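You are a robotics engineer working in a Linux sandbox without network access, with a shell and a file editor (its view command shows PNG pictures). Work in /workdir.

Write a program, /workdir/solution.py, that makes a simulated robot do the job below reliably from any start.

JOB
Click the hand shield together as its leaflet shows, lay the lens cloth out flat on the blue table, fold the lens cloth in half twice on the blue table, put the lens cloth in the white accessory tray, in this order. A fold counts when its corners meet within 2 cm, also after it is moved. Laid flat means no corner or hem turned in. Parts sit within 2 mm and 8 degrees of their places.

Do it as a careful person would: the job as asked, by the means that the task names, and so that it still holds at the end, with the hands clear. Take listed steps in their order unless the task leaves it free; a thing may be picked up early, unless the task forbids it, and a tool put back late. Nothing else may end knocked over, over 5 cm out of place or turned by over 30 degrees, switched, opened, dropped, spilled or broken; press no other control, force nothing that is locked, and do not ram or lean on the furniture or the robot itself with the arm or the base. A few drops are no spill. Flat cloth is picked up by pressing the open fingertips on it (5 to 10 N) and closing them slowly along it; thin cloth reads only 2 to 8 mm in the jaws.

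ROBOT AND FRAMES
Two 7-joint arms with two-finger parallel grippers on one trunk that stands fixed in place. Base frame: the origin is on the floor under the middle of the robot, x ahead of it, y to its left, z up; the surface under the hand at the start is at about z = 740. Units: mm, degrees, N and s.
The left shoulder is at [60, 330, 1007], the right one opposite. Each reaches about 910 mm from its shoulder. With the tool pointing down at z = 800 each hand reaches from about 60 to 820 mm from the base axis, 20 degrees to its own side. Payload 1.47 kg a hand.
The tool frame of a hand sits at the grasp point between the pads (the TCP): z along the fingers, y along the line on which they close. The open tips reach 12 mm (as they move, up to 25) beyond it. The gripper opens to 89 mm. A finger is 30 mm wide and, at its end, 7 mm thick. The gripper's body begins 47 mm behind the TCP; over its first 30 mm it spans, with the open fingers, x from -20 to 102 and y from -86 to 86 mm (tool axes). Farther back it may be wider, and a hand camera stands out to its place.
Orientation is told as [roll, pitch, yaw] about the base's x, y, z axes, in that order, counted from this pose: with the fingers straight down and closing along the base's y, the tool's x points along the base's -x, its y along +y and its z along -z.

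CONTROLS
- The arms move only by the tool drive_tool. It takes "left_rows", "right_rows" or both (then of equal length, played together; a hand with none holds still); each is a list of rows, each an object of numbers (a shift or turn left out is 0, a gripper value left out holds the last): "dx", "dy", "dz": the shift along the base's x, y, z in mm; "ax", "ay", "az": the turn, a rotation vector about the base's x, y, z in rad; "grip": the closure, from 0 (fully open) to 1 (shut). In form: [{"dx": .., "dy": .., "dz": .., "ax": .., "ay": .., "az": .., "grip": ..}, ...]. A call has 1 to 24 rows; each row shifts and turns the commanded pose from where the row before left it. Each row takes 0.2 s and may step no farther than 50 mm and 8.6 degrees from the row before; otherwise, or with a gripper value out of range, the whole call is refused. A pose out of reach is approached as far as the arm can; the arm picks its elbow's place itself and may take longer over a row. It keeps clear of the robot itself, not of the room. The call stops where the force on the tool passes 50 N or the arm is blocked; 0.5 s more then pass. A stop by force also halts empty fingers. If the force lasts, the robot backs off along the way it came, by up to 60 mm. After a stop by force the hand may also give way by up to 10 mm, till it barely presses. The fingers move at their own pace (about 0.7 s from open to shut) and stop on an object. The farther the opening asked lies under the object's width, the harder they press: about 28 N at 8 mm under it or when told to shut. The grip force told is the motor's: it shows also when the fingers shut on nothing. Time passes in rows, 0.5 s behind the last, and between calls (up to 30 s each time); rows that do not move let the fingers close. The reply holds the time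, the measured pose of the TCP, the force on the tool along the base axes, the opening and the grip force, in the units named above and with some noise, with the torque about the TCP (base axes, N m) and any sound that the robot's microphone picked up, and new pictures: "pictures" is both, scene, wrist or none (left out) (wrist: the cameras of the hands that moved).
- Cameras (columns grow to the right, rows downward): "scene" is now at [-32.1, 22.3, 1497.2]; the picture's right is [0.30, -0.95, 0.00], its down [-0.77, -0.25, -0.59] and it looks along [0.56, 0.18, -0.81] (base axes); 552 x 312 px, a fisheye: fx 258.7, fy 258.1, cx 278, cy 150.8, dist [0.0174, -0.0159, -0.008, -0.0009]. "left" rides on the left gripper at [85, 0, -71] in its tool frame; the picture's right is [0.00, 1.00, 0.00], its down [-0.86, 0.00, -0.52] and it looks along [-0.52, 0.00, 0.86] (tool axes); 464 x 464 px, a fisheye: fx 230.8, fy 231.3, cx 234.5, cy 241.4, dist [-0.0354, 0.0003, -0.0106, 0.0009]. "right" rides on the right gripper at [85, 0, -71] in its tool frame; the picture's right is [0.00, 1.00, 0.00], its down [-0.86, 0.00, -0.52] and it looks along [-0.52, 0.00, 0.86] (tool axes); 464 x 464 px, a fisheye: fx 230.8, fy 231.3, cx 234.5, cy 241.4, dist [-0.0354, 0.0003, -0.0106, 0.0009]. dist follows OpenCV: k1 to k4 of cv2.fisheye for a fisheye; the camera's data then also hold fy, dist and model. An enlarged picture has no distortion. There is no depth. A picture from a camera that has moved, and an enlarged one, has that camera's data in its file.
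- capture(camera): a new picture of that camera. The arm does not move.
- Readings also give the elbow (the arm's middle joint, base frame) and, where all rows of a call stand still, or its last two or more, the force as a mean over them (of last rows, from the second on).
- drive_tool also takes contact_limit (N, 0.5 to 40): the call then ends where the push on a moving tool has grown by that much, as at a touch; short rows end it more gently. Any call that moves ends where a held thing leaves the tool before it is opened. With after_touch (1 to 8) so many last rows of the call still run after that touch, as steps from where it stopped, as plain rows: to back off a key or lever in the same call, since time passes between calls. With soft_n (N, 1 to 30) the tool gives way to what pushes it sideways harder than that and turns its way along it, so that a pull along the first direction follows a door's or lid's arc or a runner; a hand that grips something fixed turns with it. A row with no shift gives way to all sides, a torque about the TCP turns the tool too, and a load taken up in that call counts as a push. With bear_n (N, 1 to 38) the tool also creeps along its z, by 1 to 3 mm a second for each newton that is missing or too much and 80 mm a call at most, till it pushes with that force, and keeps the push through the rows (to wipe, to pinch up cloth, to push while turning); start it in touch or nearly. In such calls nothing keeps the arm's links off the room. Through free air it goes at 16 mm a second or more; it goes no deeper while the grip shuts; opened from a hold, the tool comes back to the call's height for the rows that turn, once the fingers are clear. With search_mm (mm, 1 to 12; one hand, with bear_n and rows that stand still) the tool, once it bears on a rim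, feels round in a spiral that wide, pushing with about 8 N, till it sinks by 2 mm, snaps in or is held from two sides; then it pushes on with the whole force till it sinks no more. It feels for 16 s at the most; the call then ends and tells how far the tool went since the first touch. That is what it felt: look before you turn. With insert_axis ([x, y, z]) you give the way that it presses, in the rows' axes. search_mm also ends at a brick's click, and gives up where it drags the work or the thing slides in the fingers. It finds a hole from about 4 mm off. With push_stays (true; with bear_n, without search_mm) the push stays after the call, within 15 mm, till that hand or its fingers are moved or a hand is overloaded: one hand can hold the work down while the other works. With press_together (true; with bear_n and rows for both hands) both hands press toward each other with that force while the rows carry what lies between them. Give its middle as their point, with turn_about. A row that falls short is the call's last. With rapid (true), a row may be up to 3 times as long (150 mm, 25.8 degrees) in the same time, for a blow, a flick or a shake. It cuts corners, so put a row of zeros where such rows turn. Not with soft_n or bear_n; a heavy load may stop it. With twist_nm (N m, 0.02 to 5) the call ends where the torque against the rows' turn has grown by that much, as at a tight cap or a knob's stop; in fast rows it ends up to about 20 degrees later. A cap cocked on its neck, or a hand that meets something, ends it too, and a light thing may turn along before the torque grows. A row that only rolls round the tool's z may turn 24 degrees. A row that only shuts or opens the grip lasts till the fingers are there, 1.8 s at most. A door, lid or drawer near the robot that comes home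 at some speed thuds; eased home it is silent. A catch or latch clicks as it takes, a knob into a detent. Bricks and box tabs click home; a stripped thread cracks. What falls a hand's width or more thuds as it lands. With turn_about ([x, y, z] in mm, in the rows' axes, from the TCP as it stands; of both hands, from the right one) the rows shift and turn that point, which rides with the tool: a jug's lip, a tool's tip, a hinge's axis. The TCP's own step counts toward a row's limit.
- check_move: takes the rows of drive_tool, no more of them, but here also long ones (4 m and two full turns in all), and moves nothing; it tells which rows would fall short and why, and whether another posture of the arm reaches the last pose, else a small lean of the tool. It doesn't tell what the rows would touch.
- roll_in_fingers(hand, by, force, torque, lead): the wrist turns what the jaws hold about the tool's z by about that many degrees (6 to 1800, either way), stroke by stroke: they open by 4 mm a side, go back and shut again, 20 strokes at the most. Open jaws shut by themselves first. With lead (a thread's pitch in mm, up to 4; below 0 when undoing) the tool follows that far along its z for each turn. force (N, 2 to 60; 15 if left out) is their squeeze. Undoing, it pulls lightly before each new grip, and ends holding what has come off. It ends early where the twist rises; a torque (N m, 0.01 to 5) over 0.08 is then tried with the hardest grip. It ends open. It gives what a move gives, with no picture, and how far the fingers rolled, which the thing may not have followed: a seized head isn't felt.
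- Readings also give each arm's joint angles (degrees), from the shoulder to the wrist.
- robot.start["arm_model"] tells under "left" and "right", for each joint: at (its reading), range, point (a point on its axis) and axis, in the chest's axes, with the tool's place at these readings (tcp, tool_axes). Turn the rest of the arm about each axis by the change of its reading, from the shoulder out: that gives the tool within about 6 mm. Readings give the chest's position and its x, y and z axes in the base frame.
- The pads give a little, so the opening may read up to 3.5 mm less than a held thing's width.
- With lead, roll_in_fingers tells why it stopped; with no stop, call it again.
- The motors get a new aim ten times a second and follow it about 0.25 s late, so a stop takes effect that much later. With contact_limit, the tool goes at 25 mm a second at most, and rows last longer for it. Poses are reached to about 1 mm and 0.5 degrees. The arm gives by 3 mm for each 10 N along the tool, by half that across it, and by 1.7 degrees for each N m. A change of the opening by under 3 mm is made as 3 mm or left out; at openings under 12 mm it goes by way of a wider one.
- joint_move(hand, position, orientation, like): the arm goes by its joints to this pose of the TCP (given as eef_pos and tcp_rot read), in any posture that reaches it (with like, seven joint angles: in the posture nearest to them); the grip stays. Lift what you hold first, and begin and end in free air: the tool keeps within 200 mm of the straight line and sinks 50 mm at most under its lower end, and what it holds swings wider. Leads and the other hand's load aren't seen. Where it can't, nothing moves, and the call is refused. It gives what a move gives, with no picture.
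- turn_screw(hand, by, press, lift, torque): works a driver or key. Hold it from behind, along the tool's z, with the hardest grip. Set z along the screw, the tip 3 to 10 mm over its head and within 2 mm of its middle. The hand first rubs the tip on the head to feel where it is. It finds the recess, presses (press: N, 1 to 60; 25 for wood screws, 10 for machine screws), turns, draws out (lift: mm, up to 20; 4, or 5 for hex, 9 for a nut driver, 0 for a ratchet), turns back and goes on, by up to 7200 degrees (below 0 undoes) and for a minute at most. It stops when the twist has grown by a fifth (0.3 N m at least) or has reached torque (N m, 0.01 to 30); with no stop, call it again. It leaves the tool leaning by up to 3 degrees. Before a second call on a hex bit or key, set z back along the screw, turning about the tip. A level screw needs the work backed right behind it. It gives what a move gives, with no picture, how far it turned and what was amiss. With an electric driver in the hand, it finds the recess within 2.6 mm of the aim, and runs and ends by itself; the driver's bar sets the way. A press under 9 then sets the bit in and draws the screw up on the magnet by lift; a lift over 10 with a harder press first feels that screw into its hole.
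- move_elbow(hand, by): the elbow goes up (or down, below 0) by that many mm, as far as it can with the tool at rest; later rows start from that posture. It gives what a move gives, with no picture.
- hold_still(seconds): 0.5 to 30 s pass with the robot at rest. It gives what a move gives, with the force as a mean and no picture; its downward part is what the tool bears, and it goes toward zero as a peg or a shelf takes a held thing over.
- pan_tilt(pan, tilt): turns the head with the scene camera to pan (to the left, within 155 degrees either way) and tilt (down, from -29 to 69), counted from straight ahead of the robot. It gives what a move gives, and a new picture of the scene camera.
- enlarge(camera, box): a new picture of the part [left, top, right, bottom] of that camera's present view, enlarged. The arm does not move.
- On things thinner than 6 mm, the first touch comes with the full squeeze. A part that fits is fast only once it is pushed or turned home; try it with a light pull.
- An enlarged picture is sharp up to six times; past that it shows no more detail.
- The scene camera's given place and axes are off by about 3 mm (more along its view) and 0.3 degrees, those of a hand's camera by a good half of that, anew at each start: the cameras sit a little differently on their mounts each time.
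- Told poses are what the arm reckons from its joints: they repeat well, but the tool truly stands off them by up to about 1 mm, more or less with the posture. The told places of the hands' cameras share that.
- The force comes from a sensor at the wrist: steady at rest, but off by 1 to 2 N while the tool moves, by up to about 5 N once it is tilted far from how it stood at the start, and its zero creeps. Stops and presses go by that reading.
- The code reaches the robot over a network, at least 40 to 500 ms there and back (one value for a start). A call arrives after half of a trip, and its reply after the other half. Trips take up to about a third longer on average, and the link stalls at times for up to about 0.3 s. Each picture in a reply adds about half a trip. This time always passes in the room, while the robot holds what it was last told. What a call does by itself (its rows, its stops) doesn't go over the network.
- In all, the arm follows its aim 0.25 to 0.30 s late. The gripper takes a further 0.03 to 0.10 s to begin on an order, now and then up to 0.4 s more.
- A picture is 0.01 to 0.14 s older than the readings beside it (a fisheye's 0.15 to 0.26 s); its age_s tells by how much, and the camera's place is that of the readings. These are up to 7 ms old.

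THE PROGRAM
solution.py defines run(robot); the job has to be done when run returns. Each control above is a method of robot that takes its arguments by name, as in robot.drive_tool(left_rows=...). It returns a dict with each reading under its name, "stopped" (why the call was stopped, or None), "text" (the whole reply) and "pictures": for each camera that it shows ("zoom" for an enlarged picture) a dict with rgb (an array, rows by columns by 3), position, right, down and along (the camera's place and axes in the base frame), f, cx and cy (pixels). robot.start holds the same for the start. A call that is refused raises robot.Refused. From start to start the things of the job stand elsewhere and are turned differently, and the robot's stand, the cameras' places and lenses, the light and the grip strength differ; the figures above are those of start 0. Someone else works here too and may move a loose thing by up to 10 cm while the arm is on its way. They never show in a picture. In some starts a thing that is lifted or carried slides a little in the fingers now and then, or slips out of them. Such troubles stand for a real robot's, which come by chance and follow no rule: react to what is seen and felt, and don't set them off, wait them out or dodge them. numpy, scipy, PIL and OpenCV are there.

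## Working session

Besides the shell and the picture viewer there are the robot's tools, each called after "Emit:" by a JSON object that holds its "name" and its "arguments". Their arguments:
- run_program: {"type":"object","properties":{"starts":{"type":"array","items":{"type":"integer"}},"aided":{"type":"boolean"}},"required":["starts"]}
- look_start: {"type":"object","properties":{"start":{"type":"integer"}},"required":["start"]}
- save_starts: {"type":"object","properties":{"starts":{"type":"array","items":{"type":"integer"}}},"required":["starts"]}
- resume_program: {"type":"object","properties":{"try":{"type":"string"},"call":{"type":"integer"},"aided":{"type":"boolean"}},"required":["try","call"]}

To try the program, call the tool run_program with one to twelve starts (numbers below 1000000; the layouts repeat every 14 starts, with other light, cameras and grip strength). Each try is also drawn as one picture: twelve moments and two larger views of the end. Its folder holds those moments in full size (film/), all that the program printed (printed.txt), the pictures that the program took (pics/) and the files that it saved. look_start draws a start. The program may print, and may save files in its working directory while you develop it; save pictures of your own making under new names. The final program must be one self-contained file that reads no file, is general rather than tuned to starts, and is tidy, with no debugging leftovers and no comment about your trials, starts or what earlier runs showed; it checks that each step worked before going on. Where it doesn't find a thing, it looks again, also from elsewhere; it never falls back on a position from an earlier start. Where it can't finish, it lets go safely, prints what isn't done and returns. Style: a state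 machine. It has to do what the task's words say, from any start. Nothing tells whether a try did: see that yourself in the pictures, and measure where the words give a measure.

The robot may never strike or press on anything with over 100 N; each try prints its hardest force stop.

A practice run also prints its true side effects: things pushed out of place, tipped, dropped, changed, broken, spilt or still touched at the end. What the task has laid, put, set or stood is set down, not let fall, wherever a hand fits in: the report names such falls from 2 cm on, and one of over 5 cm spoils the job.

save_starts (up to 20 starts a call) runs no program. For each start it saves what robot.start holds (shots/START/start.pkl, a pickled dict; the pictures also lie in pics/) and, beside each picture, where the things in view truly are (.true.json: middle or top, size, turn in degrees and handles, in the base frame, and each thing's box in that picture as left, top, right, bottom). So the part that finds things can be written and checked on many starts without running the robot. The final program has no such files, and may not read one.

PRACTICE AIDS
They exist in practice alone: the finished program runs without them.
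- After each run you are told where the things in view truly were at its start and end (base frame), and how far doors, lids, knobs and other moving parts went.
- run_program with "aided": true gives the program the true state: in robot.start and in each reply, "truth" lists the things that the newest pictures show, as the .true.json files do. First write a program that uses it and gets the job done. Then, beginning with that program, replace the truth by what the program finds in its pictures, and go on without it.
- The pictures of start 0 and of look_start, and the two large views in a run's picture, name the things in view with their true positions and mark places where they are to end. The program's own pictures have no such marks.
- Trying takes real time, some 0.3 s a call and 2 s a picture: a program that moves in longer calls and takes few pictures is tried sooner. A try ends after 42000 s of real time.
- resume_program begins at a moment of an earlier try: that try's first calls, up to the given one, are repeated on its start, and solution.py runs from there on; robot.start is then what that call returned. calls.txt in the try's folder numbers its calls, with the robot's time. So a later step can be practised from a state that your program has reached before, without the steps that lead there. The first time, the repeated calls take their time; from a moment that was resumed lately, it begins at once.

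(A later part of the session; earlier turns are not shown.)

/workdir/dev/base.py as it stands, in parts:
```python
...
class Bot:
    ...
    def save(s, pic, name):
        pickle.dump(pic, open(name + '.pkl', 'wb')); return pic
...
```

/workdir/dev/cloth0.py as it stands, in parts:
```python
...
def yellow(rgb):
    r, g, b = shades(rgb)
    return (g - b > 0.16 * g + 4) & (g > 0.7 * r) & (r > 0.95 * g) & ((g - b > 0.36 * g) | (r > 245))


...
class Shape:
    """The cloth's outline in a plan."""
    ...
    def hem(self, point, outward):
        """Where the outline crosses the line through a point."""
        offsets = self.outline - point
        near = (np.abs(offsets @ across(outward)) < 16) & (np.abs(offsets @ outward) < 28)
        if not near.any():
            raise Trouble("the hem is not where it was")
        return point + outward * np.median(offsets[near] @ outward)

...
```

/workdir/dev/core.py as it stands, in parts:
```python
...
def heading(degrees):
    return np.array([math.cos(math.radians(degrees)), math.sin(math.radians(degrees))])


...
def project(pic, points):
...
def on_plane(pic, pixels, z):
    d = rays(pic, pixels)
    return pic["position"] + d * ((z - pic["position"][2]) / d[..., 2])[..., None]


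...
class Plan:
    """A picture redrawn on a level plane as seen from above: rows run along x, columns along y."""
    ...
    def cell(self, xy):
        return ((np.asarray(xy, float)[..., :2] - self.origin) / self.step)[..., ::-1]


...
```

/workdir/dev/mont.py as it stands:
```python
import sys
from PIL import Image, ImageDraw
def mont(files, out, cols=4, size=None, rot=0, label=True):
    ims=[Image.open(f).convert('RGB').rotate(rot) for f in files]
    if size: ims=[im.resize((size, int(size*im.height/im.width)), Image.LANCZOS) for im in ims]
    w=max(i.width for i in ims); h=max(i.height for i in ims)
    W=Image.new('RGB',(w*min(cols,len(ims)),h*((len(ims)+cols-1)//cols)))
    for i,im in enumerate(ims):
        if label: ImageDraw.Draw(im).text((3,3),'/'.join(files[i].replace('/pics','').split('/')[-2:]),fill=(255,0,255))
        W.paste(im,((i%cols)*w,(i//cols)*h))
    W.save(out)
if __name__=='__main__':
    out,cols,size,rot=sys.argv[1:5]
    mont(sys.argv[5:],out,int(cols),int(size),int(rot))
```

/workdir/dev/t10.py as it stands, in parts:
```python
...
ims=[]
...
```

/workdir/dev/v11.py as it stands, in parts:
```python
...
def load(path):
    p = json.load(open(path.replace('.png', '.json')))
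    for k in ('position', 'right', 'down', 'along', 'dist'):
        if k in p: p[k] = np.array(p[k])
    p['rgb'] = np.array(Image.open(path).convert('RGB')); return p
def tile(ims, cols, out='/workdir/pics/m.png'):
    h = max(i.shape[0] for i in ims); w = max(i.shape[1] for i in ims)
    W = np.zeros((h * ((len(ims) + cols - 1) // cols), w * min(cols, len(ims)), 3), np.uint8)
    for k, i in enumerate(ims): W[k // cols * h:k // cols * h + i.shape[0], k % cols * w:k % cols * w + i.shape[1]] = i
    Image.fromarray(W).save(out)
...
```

```bash
cd /workdir; P=runs/037_start2/pics; python3 dev/mont.py pics/m.png 3 520 0 $P/162_left.png $P/165_zoom.png $P/170_zoom.png $P/173_zoom.png $P/178_zoom.png $P/179_right.png $P/182_zoom.png $P/156_zoom.png $P/190_left.png; sed -n '/003_bare/,/laid2/p' runs/037_start2/log.txt | cut -c1-300
```

```text
  pic 003_bare_lower_hem cloth [[272,190,1],[283,180,4],[-8,142,1],[-17,138,1]] top 24 open 0.48 pairs 15 9 | 293 293 all 302
t230.5 r [463.0,375.6,769.1] [-0.2,47.2,-82.5] F[0.3,-1.3,1.2] T[-0.01,0.02,0.0] w50.1/0.1 J[42,72,26,55,26,25,-75]  
t232.2 r [466.0,356.3,767.5] [-0.2,47.2,-82.5] F[0.4,-0.7,2.3] T[0.0,0.04,0.0] w50.1/0.1 J[38,69,29,63,27,22,-78]  
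t233.0  
  pic 004_bare_lower_hem cloth [[272,184,1],[282,174,4],[-5,138,1],[-14,132,1]] top 23 open 0.48 pairs 14 10 | 289 290 all 298
drag 20 hem moved 1.5155796085003554 bare 14.515579608500355
t234.1 l [449.5,485.4,768.3] [0.0,3.4,-82.5] F[0.4,-0.1,-0.1] T[0.01,0.05,0.03] w50.1/0.0 J[-6,12,-14,140,0,26,78]  
t234.9 l [449.3,485.4,768.1] [0.0,3.4,-82.6] F[0.3,0.2,0.0] T[-0.03,0.04,0.03] w50.1/0.2 J[-6,12,-14,140,0,26,77]  
  pic 005_fold_again cloth [[272,184,1],[282,174,4],[-5,138,1],[-14,132,1]] top 23 open 0.48 pairs 14 10 | 289 290 all 298
t236.3 l [450.7,486.0,765.2] [0.1,3.2,-82.7] F[-2.3,-0.6,9.9] T[-0.15,0.14,0.0] w50.7/1.5 J[-6,13,-13,140,0,26,77] r [466.2,356.5,767.3] [-0.4,47.4,-82.6] F[-0.1,-1.9,7.4] T[-0.03,0.16,0.03] w50.1/1.3 J[38,69,29,62,27,22,-78]  
t238.3 l [452.1,486.5,767.4] [0.5,2.8,-82.4] F[-1.2,0.0,13.1] T[-0.18,0.12,-0.01] w8.7/26.4 J[-6,13,-13,140,1,26,76] r [465.7,357.3,768.9] [-0.3,47.9,-82.6] F[-0.5,-1.3,8.9] T[0.05,0.08,0.01] w8.4/19.4 J[38,69,29,62,27,22,-79]  
t239.3 l [449.4,485.7,772.7] [0.1,3.0,-82.5] F[0.3,0.0,0.0] T[-0.01,0.04,0.02] w8.7/25.7 J[-6,11,-14,140,0,27,77] r [465.3,355.7,773.9] [-0.4,47.1,-82.7] F[0.2,-1.3,1.2] T[0.0,0.0,-0.03] w6.7/16.2 J[38,68,28,63,27,22,-77]  
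GRIP 8.7 6.7
t240.1 l [449.6,485.9,772.4] [0.1,3.0,-82.4] F[0.4,-0.1,-0.1] T[0.01,0.07,0.02] w8.7/25.6 J[-6,12,-14,140,0,27,77] r [465.5,356.2,774.8] [-0.3,47.2,-82.7] F[0.2,-1.2,1.1] T[-0.01,0.01,-0.02] w6.7/15.9 J[38,68,28,63,27,22,-77]  
  pic 006_fold_again cloth [[260,174,1],[266,166,4],[16,144,1],[5,136,1]] top 28 open 0.42 pairs 10 13 | 250 257 all 262
  pic 007_fold_again cloth [[260,174,1],[266,166,4],[15,144,1],[5,136,1]] top 28 open 0.42 pairs 10 12 | 251 257 all 262
t244.5 l [273.5,489.6,921.1] [-0.3,3.0,-90.2] F[0.3,0.1,0.0] T[-0.04,0.05,0.02] w8.7/26.1 J[-16,-43,-17,159,-16,62,68] r [273.6,358.5,922.5] [-0.2,47.1,-90.2] F[0.4,-1.2,1.0] T[-0.01,0.05,0.02] w6.7/15.4 J[50,33,27,101,30,3,-52]  
  peek hang cloth [[4,22,2],[-42,150,22],[-42,160,37],[-61,2,-33]] top 174 open 0.12 pairs 137 173 | 18 76 all 173
t247.5 l [334.3,490.7,834.0] [0.0,3.1,-90.2] F[-0.1,0.3,-0.2] T[-0.05,-0.02,0.02] w8.7/25.3 J[-9,-17,-20,159,-14,37,72] r [335.0,359.6,836.1] [-0.2,47.1,-90.2] F[0.5,-1.0,1.0] T[-0.03,0.07,0.03] w6.7/16.0 J[42,49,32,94,30,0,-63]  
t250.7 l [497.4,490.2,776.8] [-0.1,3.1,-90.2] F[-0.1,0.3,0.0] T[-0.06,-0.02,0.03] w8.7/26.0 J[-3,18,-15,130,3,31,68] r [498.2,359.5,778.1] [-0.3,47.1,-90.2] F[0.4,-1.1,0.9] T[0.01,0.05,0.02] w6.7/15.7 J[39,71,28,58,21,19,-67]  
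  peek laid2 cloth [[-20,30,4],[57,164,3],[73,172,1],[-10,16,5]] top 41 open 0.31 pairs 154 176 | 18 17 all 176
```

View /workdir/pics/m.png

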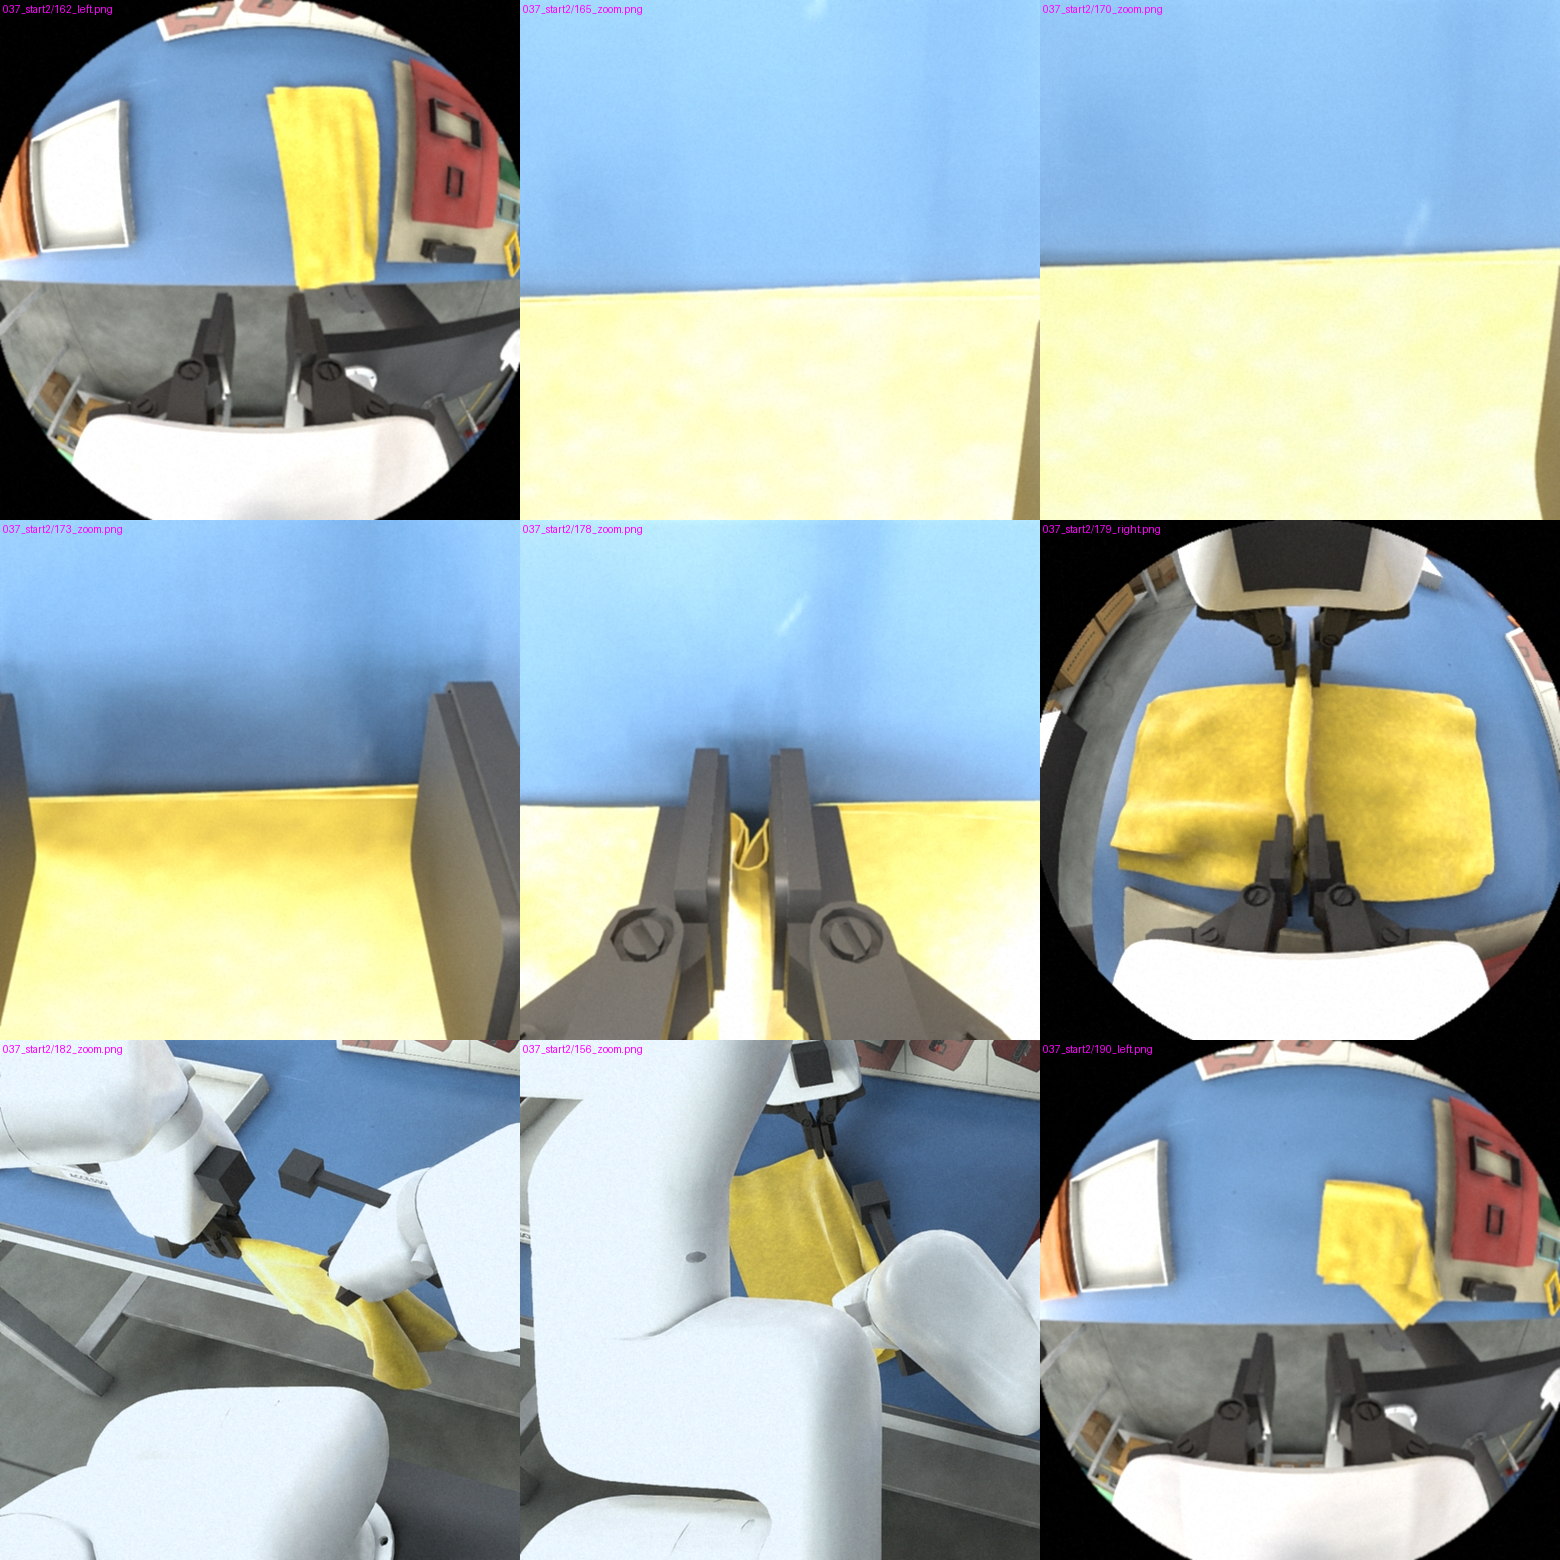

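```bash
cd /workdir; cat dev/v11.py | head -50; cat > dev/v18.py <<'E'
import sys; sys.path[:0]=['/workdir','/workdir/dev']
import pickle, numpy as np, cv2, solution as S
from PIL import Image
o=np.array([320,322.5]); ims=[]
for f in sys.argv[1:]:
    pic,pos,axes,op,T=pickle.load(open(f,'rb'))
    k=np.array(next(t for t in T if t['name']=='lens cloth')['own_corners'])
    c=(k[0]+k[3])[:2]/2; plan=S.Plan(pic,c,40,742,0.25); sh=S.Shape(plan)
    print(f[-30:], pic['rgb'].shape, pic.get('age_s'), np.round(pos), np.round(pic['position']), 'lower mid',c-o,'top mid',(k[1]+k[2])[:2]/2-o,'hem',sh.hem(c,S.heading(97))-o)
    im=plan.rgb.copy()
    for a,b,col in ((0,3,(255,0,0)),(1,2,(0,160,0))): cv2.line(im,tuple(plan.cell(k[a]).astype(int)),tuple(plan.cell(k[b]).astype(int)),col,1)
    ims.append(im[::-1,::-1])
Image.fromarray(np.hstack(ims)).save('/workdir/pics/m.png')
E
python3 dev/v18.py runs/037_start2/p_00[2345]*.pkl; sed -n '/002_survey/,/003_bare/p' runs/037_start2/log.txt | cut -c1-300
```

```text
import sys, glob, pickle, json; sys.path.insert(0, '/workdir')
import solution as S; S.log = lambda *a: None
from solution import *
from PIL import Image
np.set_printoptions(suppress=True, precision=2, linewidth=200)
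def load(path):
    p = json.load(open(path.replace('.png', '.json')))
    for k in ('position', 'right', 'down', 'along', 'dist'):
        if k in p: p[k] = np.array(p[k])
    p['rgb'] = np.array(Image.open(path).convert('RGB')); return p
def tile(ims, cols, out='/workdir/pics/m.png'):
    h = max(i.shape[0] for i in ims); w = max(i.shape[1] for i in ims)
    W = np.zeros((h * ((len(ims) + cols - 1) // cols), w * min(cols, len(ims)), 3), np.uint8)
    for k, i in enumerate(ims): W[k // cols * h:k // cols * h + i.shape[0], k % cols * w:k % cols * w + i.shape[1]] = i
    Image.fromarray(W).save(out)
def eye_of(run, left):
    z = sorted(glob.glob(run + '/pics/*_zoom.png'))[:4]; z = z[:2] if left else z[2:]
    class A: opening = 88.8; name = ''; eye = None
    class R:
        capture = lambda c: None
        enlarge = lambda c, b: load(z.pop(0))
    A.rig = R; calibrate(A); return A.eye
def draw(im, pic, model, pose, front=1e9, colour=(0, 255, 0)):
    e = model.edges(pic, pose); e = e[e[:, 0, 0] > model.size[0] / 2 - front]
    for q in project(pic, pose(e[:, 0])): cv2.circle(im, tuple(np.round(q).astype(int).tolist()), 1, colour, -1)
    return im
def tr(T, name, near=None): return min((t for t in T if name in t['name']), key=lambda t: 0 if near is None else length(near - t['centre']))
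if __name__ == '__main__':
  ims = []
  for run in sorted(glob.glob('/workdir/runs/025_start*')):
    eye = eye_of(run, int(run[-2:]) % 14 in (0, 2, 3, 6, 9, 10)); print(run, eye - CAMERA_IN_TOOL)
    for f in sorted(glob.glob(run + '/p_*.pkl')):
        pic, P, R, w, T = pickle.load(open(f, 'rb')); pic['position'] = P + R @ eye; hand = Pose(P, R); tag = f.split('/')[-1][2:-4]
        if tag[:3] in ('002', '003'):
            m, t = (HOLDER, np.array(tr(T, 'hand sh')['centre']) + [46, 0, -13]) if tag[:3] == '002' else (CLEAR, np.array(tr(T, 'cover', pic['position'])['centre']) - UP)
            p, s = m.fit(pic, level(t, t[2], 90)); print('  ', tag, p.origin - t, round(p.yaw, 2), round(s, 2))
        if 'size_up' in tag or 'line_up' in tag:
            t = tr(T, 'glass', P); m = CLEAR if 'cover' in t['name'] else FILTER; g = hand @ PARTS[0].hold
            p, s = m.fit(pic, g, (0, 1, 2, 4), (8, 4, 2, 1.5, 1)); d = g.inverse() @ p
            print('  ', tag, m.name[:5], 'fit', d.origin, np.degrees(rotvec(d.axes))[1].round(1), round(s, 2), 'true', g.inverse()(t['centre']) - 1.5 * UP)
            if 'line_up' in tag:
                c = np.array(tr(T, 'hand sh')['centre']); h, s = HOLDER.fit(pic, level(c[:2] + [46, 0], 753, g.yaw), (0, 1), (4, 2, 1, .7), front=10); print('      holder', h.origin - c - [46, 0, -13], s)
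                ims.append(draw(draw(pic['rgb'].copy(), pic, m, p), pic, HOLDER, h, 10, (255, 255, 0)))
  tile(ims, 4)
ns/037_start2/p_002_survey.pkl (464, 464, 3) 0.187 [ 422.  518. 1011.] [ 498.  517. 1094.] lower mid [127.5 163.5] top mid [137.5 161.5] hem [127.32200363 164.94966409]
tart2/p_003_bare_lower_hem.pkl (464, 464, 3) 0.202 [448. 500. 811.] [439. 581. 890.] lower mid [127.5 163.5] top mid [137.5 161. ] hem [128.54726919 154.97067691]
tart2/p_004_bare_lower_hem.pkl (464, 464, 3) 0.216 [448. 500. 811.] [439. 581. 890.] lower mid [129.  158.5] top mid [138.5 156.5] hem [129.30186641 156.04149541]
37_start2/p_005_fold_again.pkl (464, 464, 3) 0.197 [449. 485. 768.] [440. 566. 847.] lower mid [129.  158.5] top mid [138.5 156.5] hem [129.24934796 156.4692238 ]
  pic 002_survey cloth [[272,190,1],[283,180,4],[-8,142,1],[-17,138,1]] top 22 open 0.48 pairs 15 9 | 293 293 all 302
rect [[-4.0, 5.0], [-22.0, 146.0], [281.0, 185.0], [299.0, 44.0]] [8.6 5.1 6.5]
t228.4 l [447.9,500.5,811.1] [0.1,3.4,-82.5] F[0.1,0.2,0.2] T[-0.04,0.01,0.03] w50.1/0.1 J[-6,6,-15,138,-2,34,77] r [462.9,375.7,771.5] [-0.2,47.1,-82.5] F[0.4,-1.1,1.1] T[-0.02,0.02,0.01] w50.1/0.1 J[42,72,26,55,26,25,-74]  
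t229.2  
  pic 003_bare_lower_hem cloth [[272,190,1],[283,180,4],[-8,142,1],[-17,138,1]] top 24 open 0.48 pairs 15 9 | 293 293 all 302
```

View /workdir/pics/m.png

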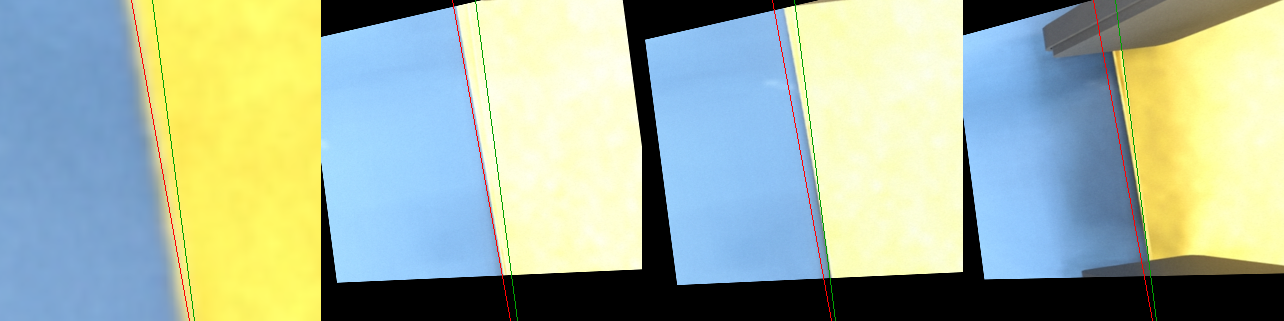

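```bash
cd /workdir; cat > dev/v19.py <<'E'
import sys; sys.path[:0]=['/workdir','/workdir/dev']
import pickle, numpy as np, cv2, solution as S
from v11 import tile
ims=[]
for f in sys.argv[1:]:
    pic,pos,axes,op,T=pickle.load(open(f,'rb'))
    im=pic['rgb'][120:344].copy(); b=im[...,2].astype(float); hp=b-cv2.GaussianBlur(b,(0,0),8)
    ims+=[im, np.repeat(np.clip(128+6*hp,0,255).astype(np.uint8)[...,None],3,2)]
tile(ims,4)
E
python3 dev/v19.py runs/037_start2/p_00[345]*.pkl runs/033_start2/p_00[345]*.pkl
```

```text
(no output)
```

View /workdir/pics/m.png

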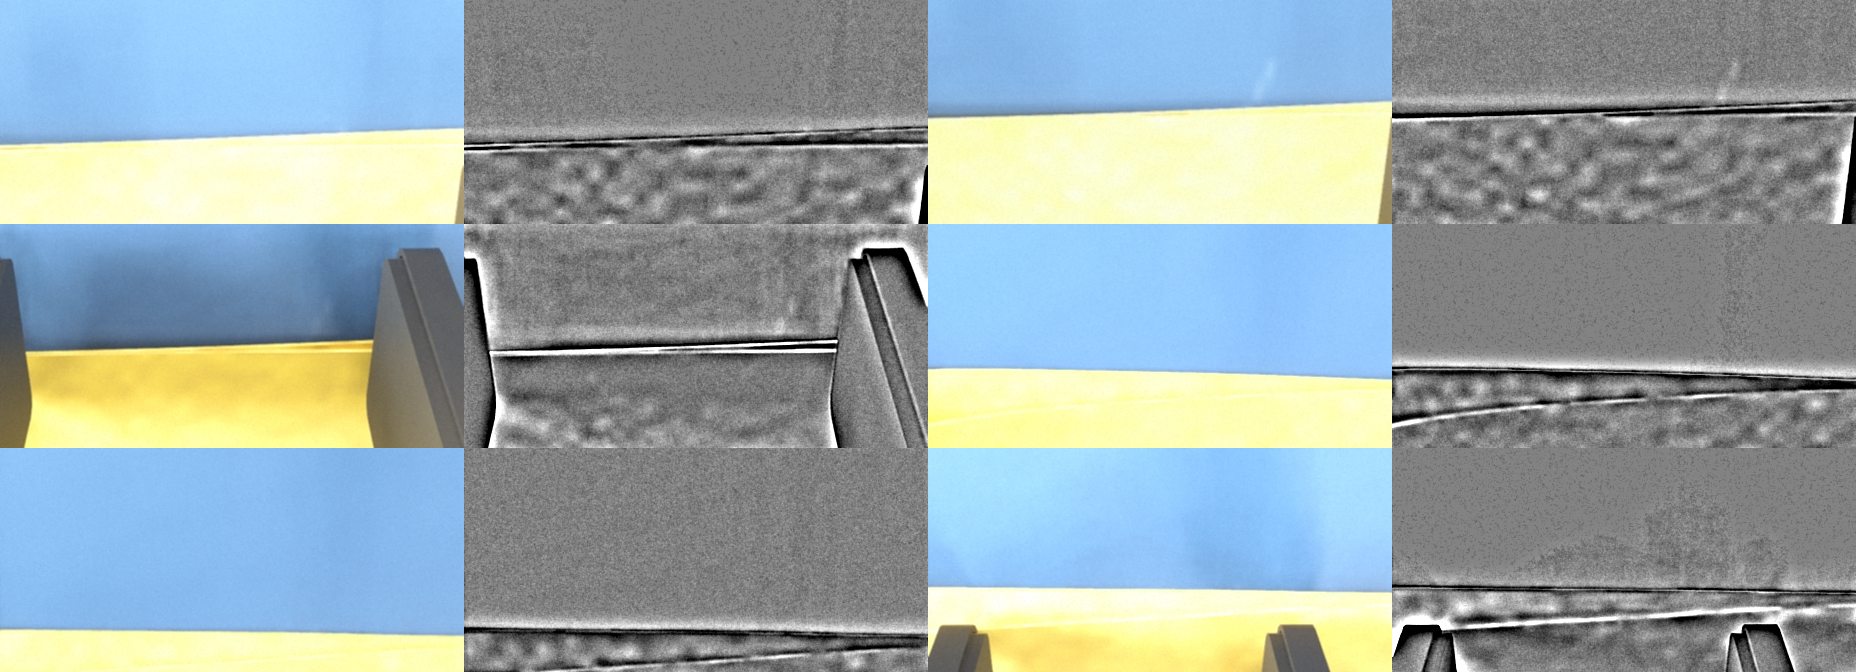

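```bash
cd /workdir
ls runs/ | grep 013; for s in runs/013_start*; do echo $s $(ls $s | grep over_ | sed 's/over_//; s/.pkl//' | tr '\n' ' '); done; cat dev/off.py; cat dev/ov.py
```

```text
013_start0
013_start1
013_start10
013_start11
013_start2
013_start3
013_start4
013_start5
013_start6
013_start7
013_start8
013_start9
runs/013_start0 01_heap 02_tail 03_tail 04_Ar 05_spread1 06_Dl 07_Dl 08_spread2 09_dragged 10_tail 11_tail 12_tail 13_Ar 14_Ar 15_Ar 16_spread2 17_tail 18_tail 19_Ar 20_spread1 21_Dl 22_spread2 23_tail 24_short 25_tail 26_tail 27_Ar 28_spread1 29_Dl 30_spread2
runs/013_start1 01_heap 02_tail 03_tail 04_Ar 05_spread1 06_Dl 07_Dl 08_spread2 09_dragged 10_tail 11_tail 12_tail 13_tail 14_Ar 15_spread1 16_Dl 17_spread2 18_dragged 19_tail 20_tail 21_tail 22_tail 23_Ar 24_spread1 25_Dl 26_spread2 27_tail 28_tail 29_tail 30_Ar 31_spread1 32_spread2 33_tail 34_tail 35_Ar 36_spread1 37_spread2
runs/013_start10 01_heap 02_tail 03_tail 04_Ar 05_spread1 06_spread2 07_tail 08_short 09_tail 10_short 11_spread2 12_tail 13_tail 14_Ar 15_spread1 16_Dl 17_spread2 18_dragged 19_tail 20_tail 21_Ar 22_spread2 23_tail 24_tail 25_Ar 26_spread1 27_spread2
runs/013_start11 01_heap 02_tail 03_tail 04_tail 05_tail 06_Ar 07_spread1 08_Dl 09_Dl 10_spread2 11_layr 12_layl 13_layl 14_layl 15_spread2 16_layr 17_layl 18_hung 19_slid 20_flat 21_dragged 22_tail 23_tail 24_tail 25_Ar 26_Ar 27_Ar 28_spread2 29_tail 30_tail 31_tail 32_Ar 33_Ar 34_Ar 35_spread2 36_tail 37_tail 38_tail 39_Ar 40_Ar 41_Ar 42_spread2
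runs/013_start2 01_heap 02_tail 03_tail 04_tail 05_Ar 06_spread2 07_tail 08_tail 09_tail 10_Ar 11_spread1 12_Dl 13_spread2 14_layr 15_layl 16_hung 17_slid 18_flat 19_fold1 20_E
runs/013_start3 01_heap 02_tail 03_tail 04_Ar 05_Ar 06_spread1 07_Dl 08_spread2 09_layr 10_layl 11_hung 12_slid 13_flat 14_dragged 15_layr 16_layl 17_hung 18_slid 19_flat 20_dragged 21_tail 22_tail 23_tail 24_Ar 25_Ar 26_spread1 27_Dl 28_Dl 29_spread2
runs/013_start4 01_heap 02_tail 03_tail 04_Ar 05_spread1 06_Dl 07_spread2 08_layr 09_layl 10_hung 11_slid 12_flat 13_layr 14_layl 15_hung 16_slid 17_flat 18_tail 19_tail 20_Ar 21_spread1 22_spread2 23_tail 24_tail 25_tail 26_tail 27_Ar 28_spread1 29_Dl 30_spread2 31_tail 32_tail 33_Ar 34_spread1 35_Dl 36_spread2
runs/013_start5 01_heap 02_tail 03_tail 04_Ar 05_spread1 06_Dl 07_spread2 08_dragged 09_tail 10_tail 11_tail 12_Ar 13_Ar 14_spread1 15_Dl 16_spread2 17_tail 18_tail 19_tail 20_tail 21_Ar 22_spread1 23_Dl 24_spread2 25_tail 26_tail 27_tail 28_tail 29_Ar 30_spread1 31_Dl 32_spread2
runs/013_start6 01_heap 02_tail 03_tail 04_Ar 05_spread1 06_spread2 07_tail 08_tail 09_tail 10_Ar 11_spread1 12_spread2 13_tail 14_tail 15_tail 16_tail 17_Ar 18_Ar 19_Ar 20_spread2 21_tail 22_tail 23_tail 24_Ar 25_spread2 26_tail 27_tail 28_tail 29_Ar 30_spread1 31_Dl 32_spread2
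runs/013_start7 01_heap 02_tail 03_tail 04_tail 05_Ar 06_spread1 07_Dl 08_spread2 09_tail 10_tail 11_tail 12_Ar 13_spread1 14_Dl 15_Dl 16_spread2 17_dragged 18_tail 19_tail 20_tail 21_tail 22_Ar 23_Ar 24_spread1 25_spread2 26_tail 27_tail 28_tail 29_tail 30_Ar 31_spread1 32_Dl 33_spread2
runs/013_start8 01_heap 02_tail 03_tail 04_tail 05_Ar 06_Ar 07_spread1 08_Dl 09_spread2 10_layr 11_layl 12_hung 13_slid 14_flat 15_layr 16_layl 17_hung 18_slid 19_flat 20_tail 21_tail 22_tail 23_Ar 24_spread1 25_Dl 26_spread2 27_tail 28_tail 29_tail 30_Ar 31_spread1 32_Dl 33_spread2
runs/013_start9 01_heap 02_tail 03_tail 04_Ar 05_spread1 06_spread2 07_tail 08_tail 09_tail 10_tail 11_Ar 12_spread1 13_Dl 14_spread2 15_layr 16_layl 17_hung 18_slid 19_flat 20_layr 21_layl 22_hung 23_slid 24_flat 25_layr 26_layl 27_hung 28_slid 29_flat
import json, glob, sys, pickle
from PIL import Image
from core import *
def load(path):
    p = json.load(open(path.replace('.png', '.json')))
    for k in ('position', 'right', 'down', 'along', 'dist'):
        if k in p: p[k] = np.array(p[k])
    p['rgb'] = np.array(Image.open(path).convert('RGB'))
    return p
def grid(plan, every=10, ref=(0, 0)):
    im = plan.rgb.copy()
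    for x in np.arange(math.ceil((plan.x.min() - ref[0]) / every) * every, plan.x.max() - ref[0], every):
        r = int(round((x + ref[0] - plan.origin[0]) / plan.step)); im[r, ::4] = (0, 255, 0); cv2.putText(im, str(int(x)), (0, r), 0, .35, (255, 255, 255))
    for y in np.arange(math.ceil((plan.y.min() - ref[1]) / every) * every, plan.y.max() - ref[1], every):
        c = int(round((y + ref[1] - plan.origin[1]) / plan.step)); im[::4, c] = (0, 255, 0); cv2.putText(im, str(int(y)), (c, 10), 0, .35, (255, 255, 255))
    return im
def tile(ims, cols, out='/workdir/pics/m.png'):
    ims = [np.dstack([i] * 3) if i.ndim == 2 else i for i in ims]
    h = max(i.shape[0] for i in ims); w = max(i.shape[1] for i in ims)
    W = np.zeros((h * ((len(ims) + cols - 1) // cols), w * min(cols, len(ims)), 3), np.uint8)
    for k, i in enumerate(ims): W[k // cols * h:k // cols * h + i.shape[0], k % cols * w:k % cols * w + i.shape[1]] = i
    Image.fromarray(W).save(out)
import sys; sys.path.insert(0,'/workdir/dev')
from off import *
import re
# ov.py pattern cols size dirs...
pat,cols,size=sys.argv[1],int(sys.argv[2]),int(sys.argv[3]); ims=[]
for d in sys.argv[4:]:
    for f in sorted(glob.glob(f'/workdir/runs/{d}/over_*.pkl')):
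        tag=f.split('over_')[1][:-4]
        if not re.search(pat,tag): continue
        pic,t,xy,half=pickle.load(open(f,'rb'))[:4]
        P=Plan(pic,xy,half+10,742,2*(half+10)/size); im=P.rgb[:size,:size].copy()
        if t:
            for k,c in enumerate(t['own_corners']):
                q=P.cell(on_plane(pic,project(pic,np.array(c,float)),742)); cv2.circle(im,tuple(int(v) for v in q),3,(255,0,0),1)
        cv2.putText(im,d.split('start')[1]+':'+tag+(' %.2f'%t['lies_open'] if t else ''),(2,12),0,.42,(255,255,255))
        ims.append(im)
tile(ims,cols)
```

```bash
cd /workdir; cat > dev/v20.py <<'E'
import sys; sys.path.insert(0,'/workdir/dev')
from off import *
ims=[]; size=190
for k in range(12):
    fs=[f for f in sorted(glob.glob(f'/workdir/runs/013_start{k}/over_*.pkl')) if any(t in f for t in ('heap','spread','hung','flat'))][:8]
    for f in fs:
        pic,t,xy,half=pickle.load(open(f,'rb'))[:4]
        P=Plan(pic,xy,half+10,742,2*(half+10)/size); im=P.rgb[:size,:size].copy()
        for c in (t['own_corners'] if t else []):
            q=P.cell(on_plane(pic,project(pic,np.array(c,float)),742)); cv2.circle(im,tuple(int(v) for v in q),3,(255,0,0),1)
        im=im[::-1,::-1].copy(); cv2.putText(im,f"{k}:"+f.split('over_')[1][:-4]+(' %.2f'%t['lies_open'] if t else ''),(2,12),0,.42,(255,255,255)); ims.append(im)
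    ims+=[np.zeros((size,size,3),np.uint8)]*(8-len(fs))
tile(ims[:48],8); tile(ims[48:],8,'/workdir/pics/m2.png')
E
python3 dev/v20.py
```

```text
(no output)
```

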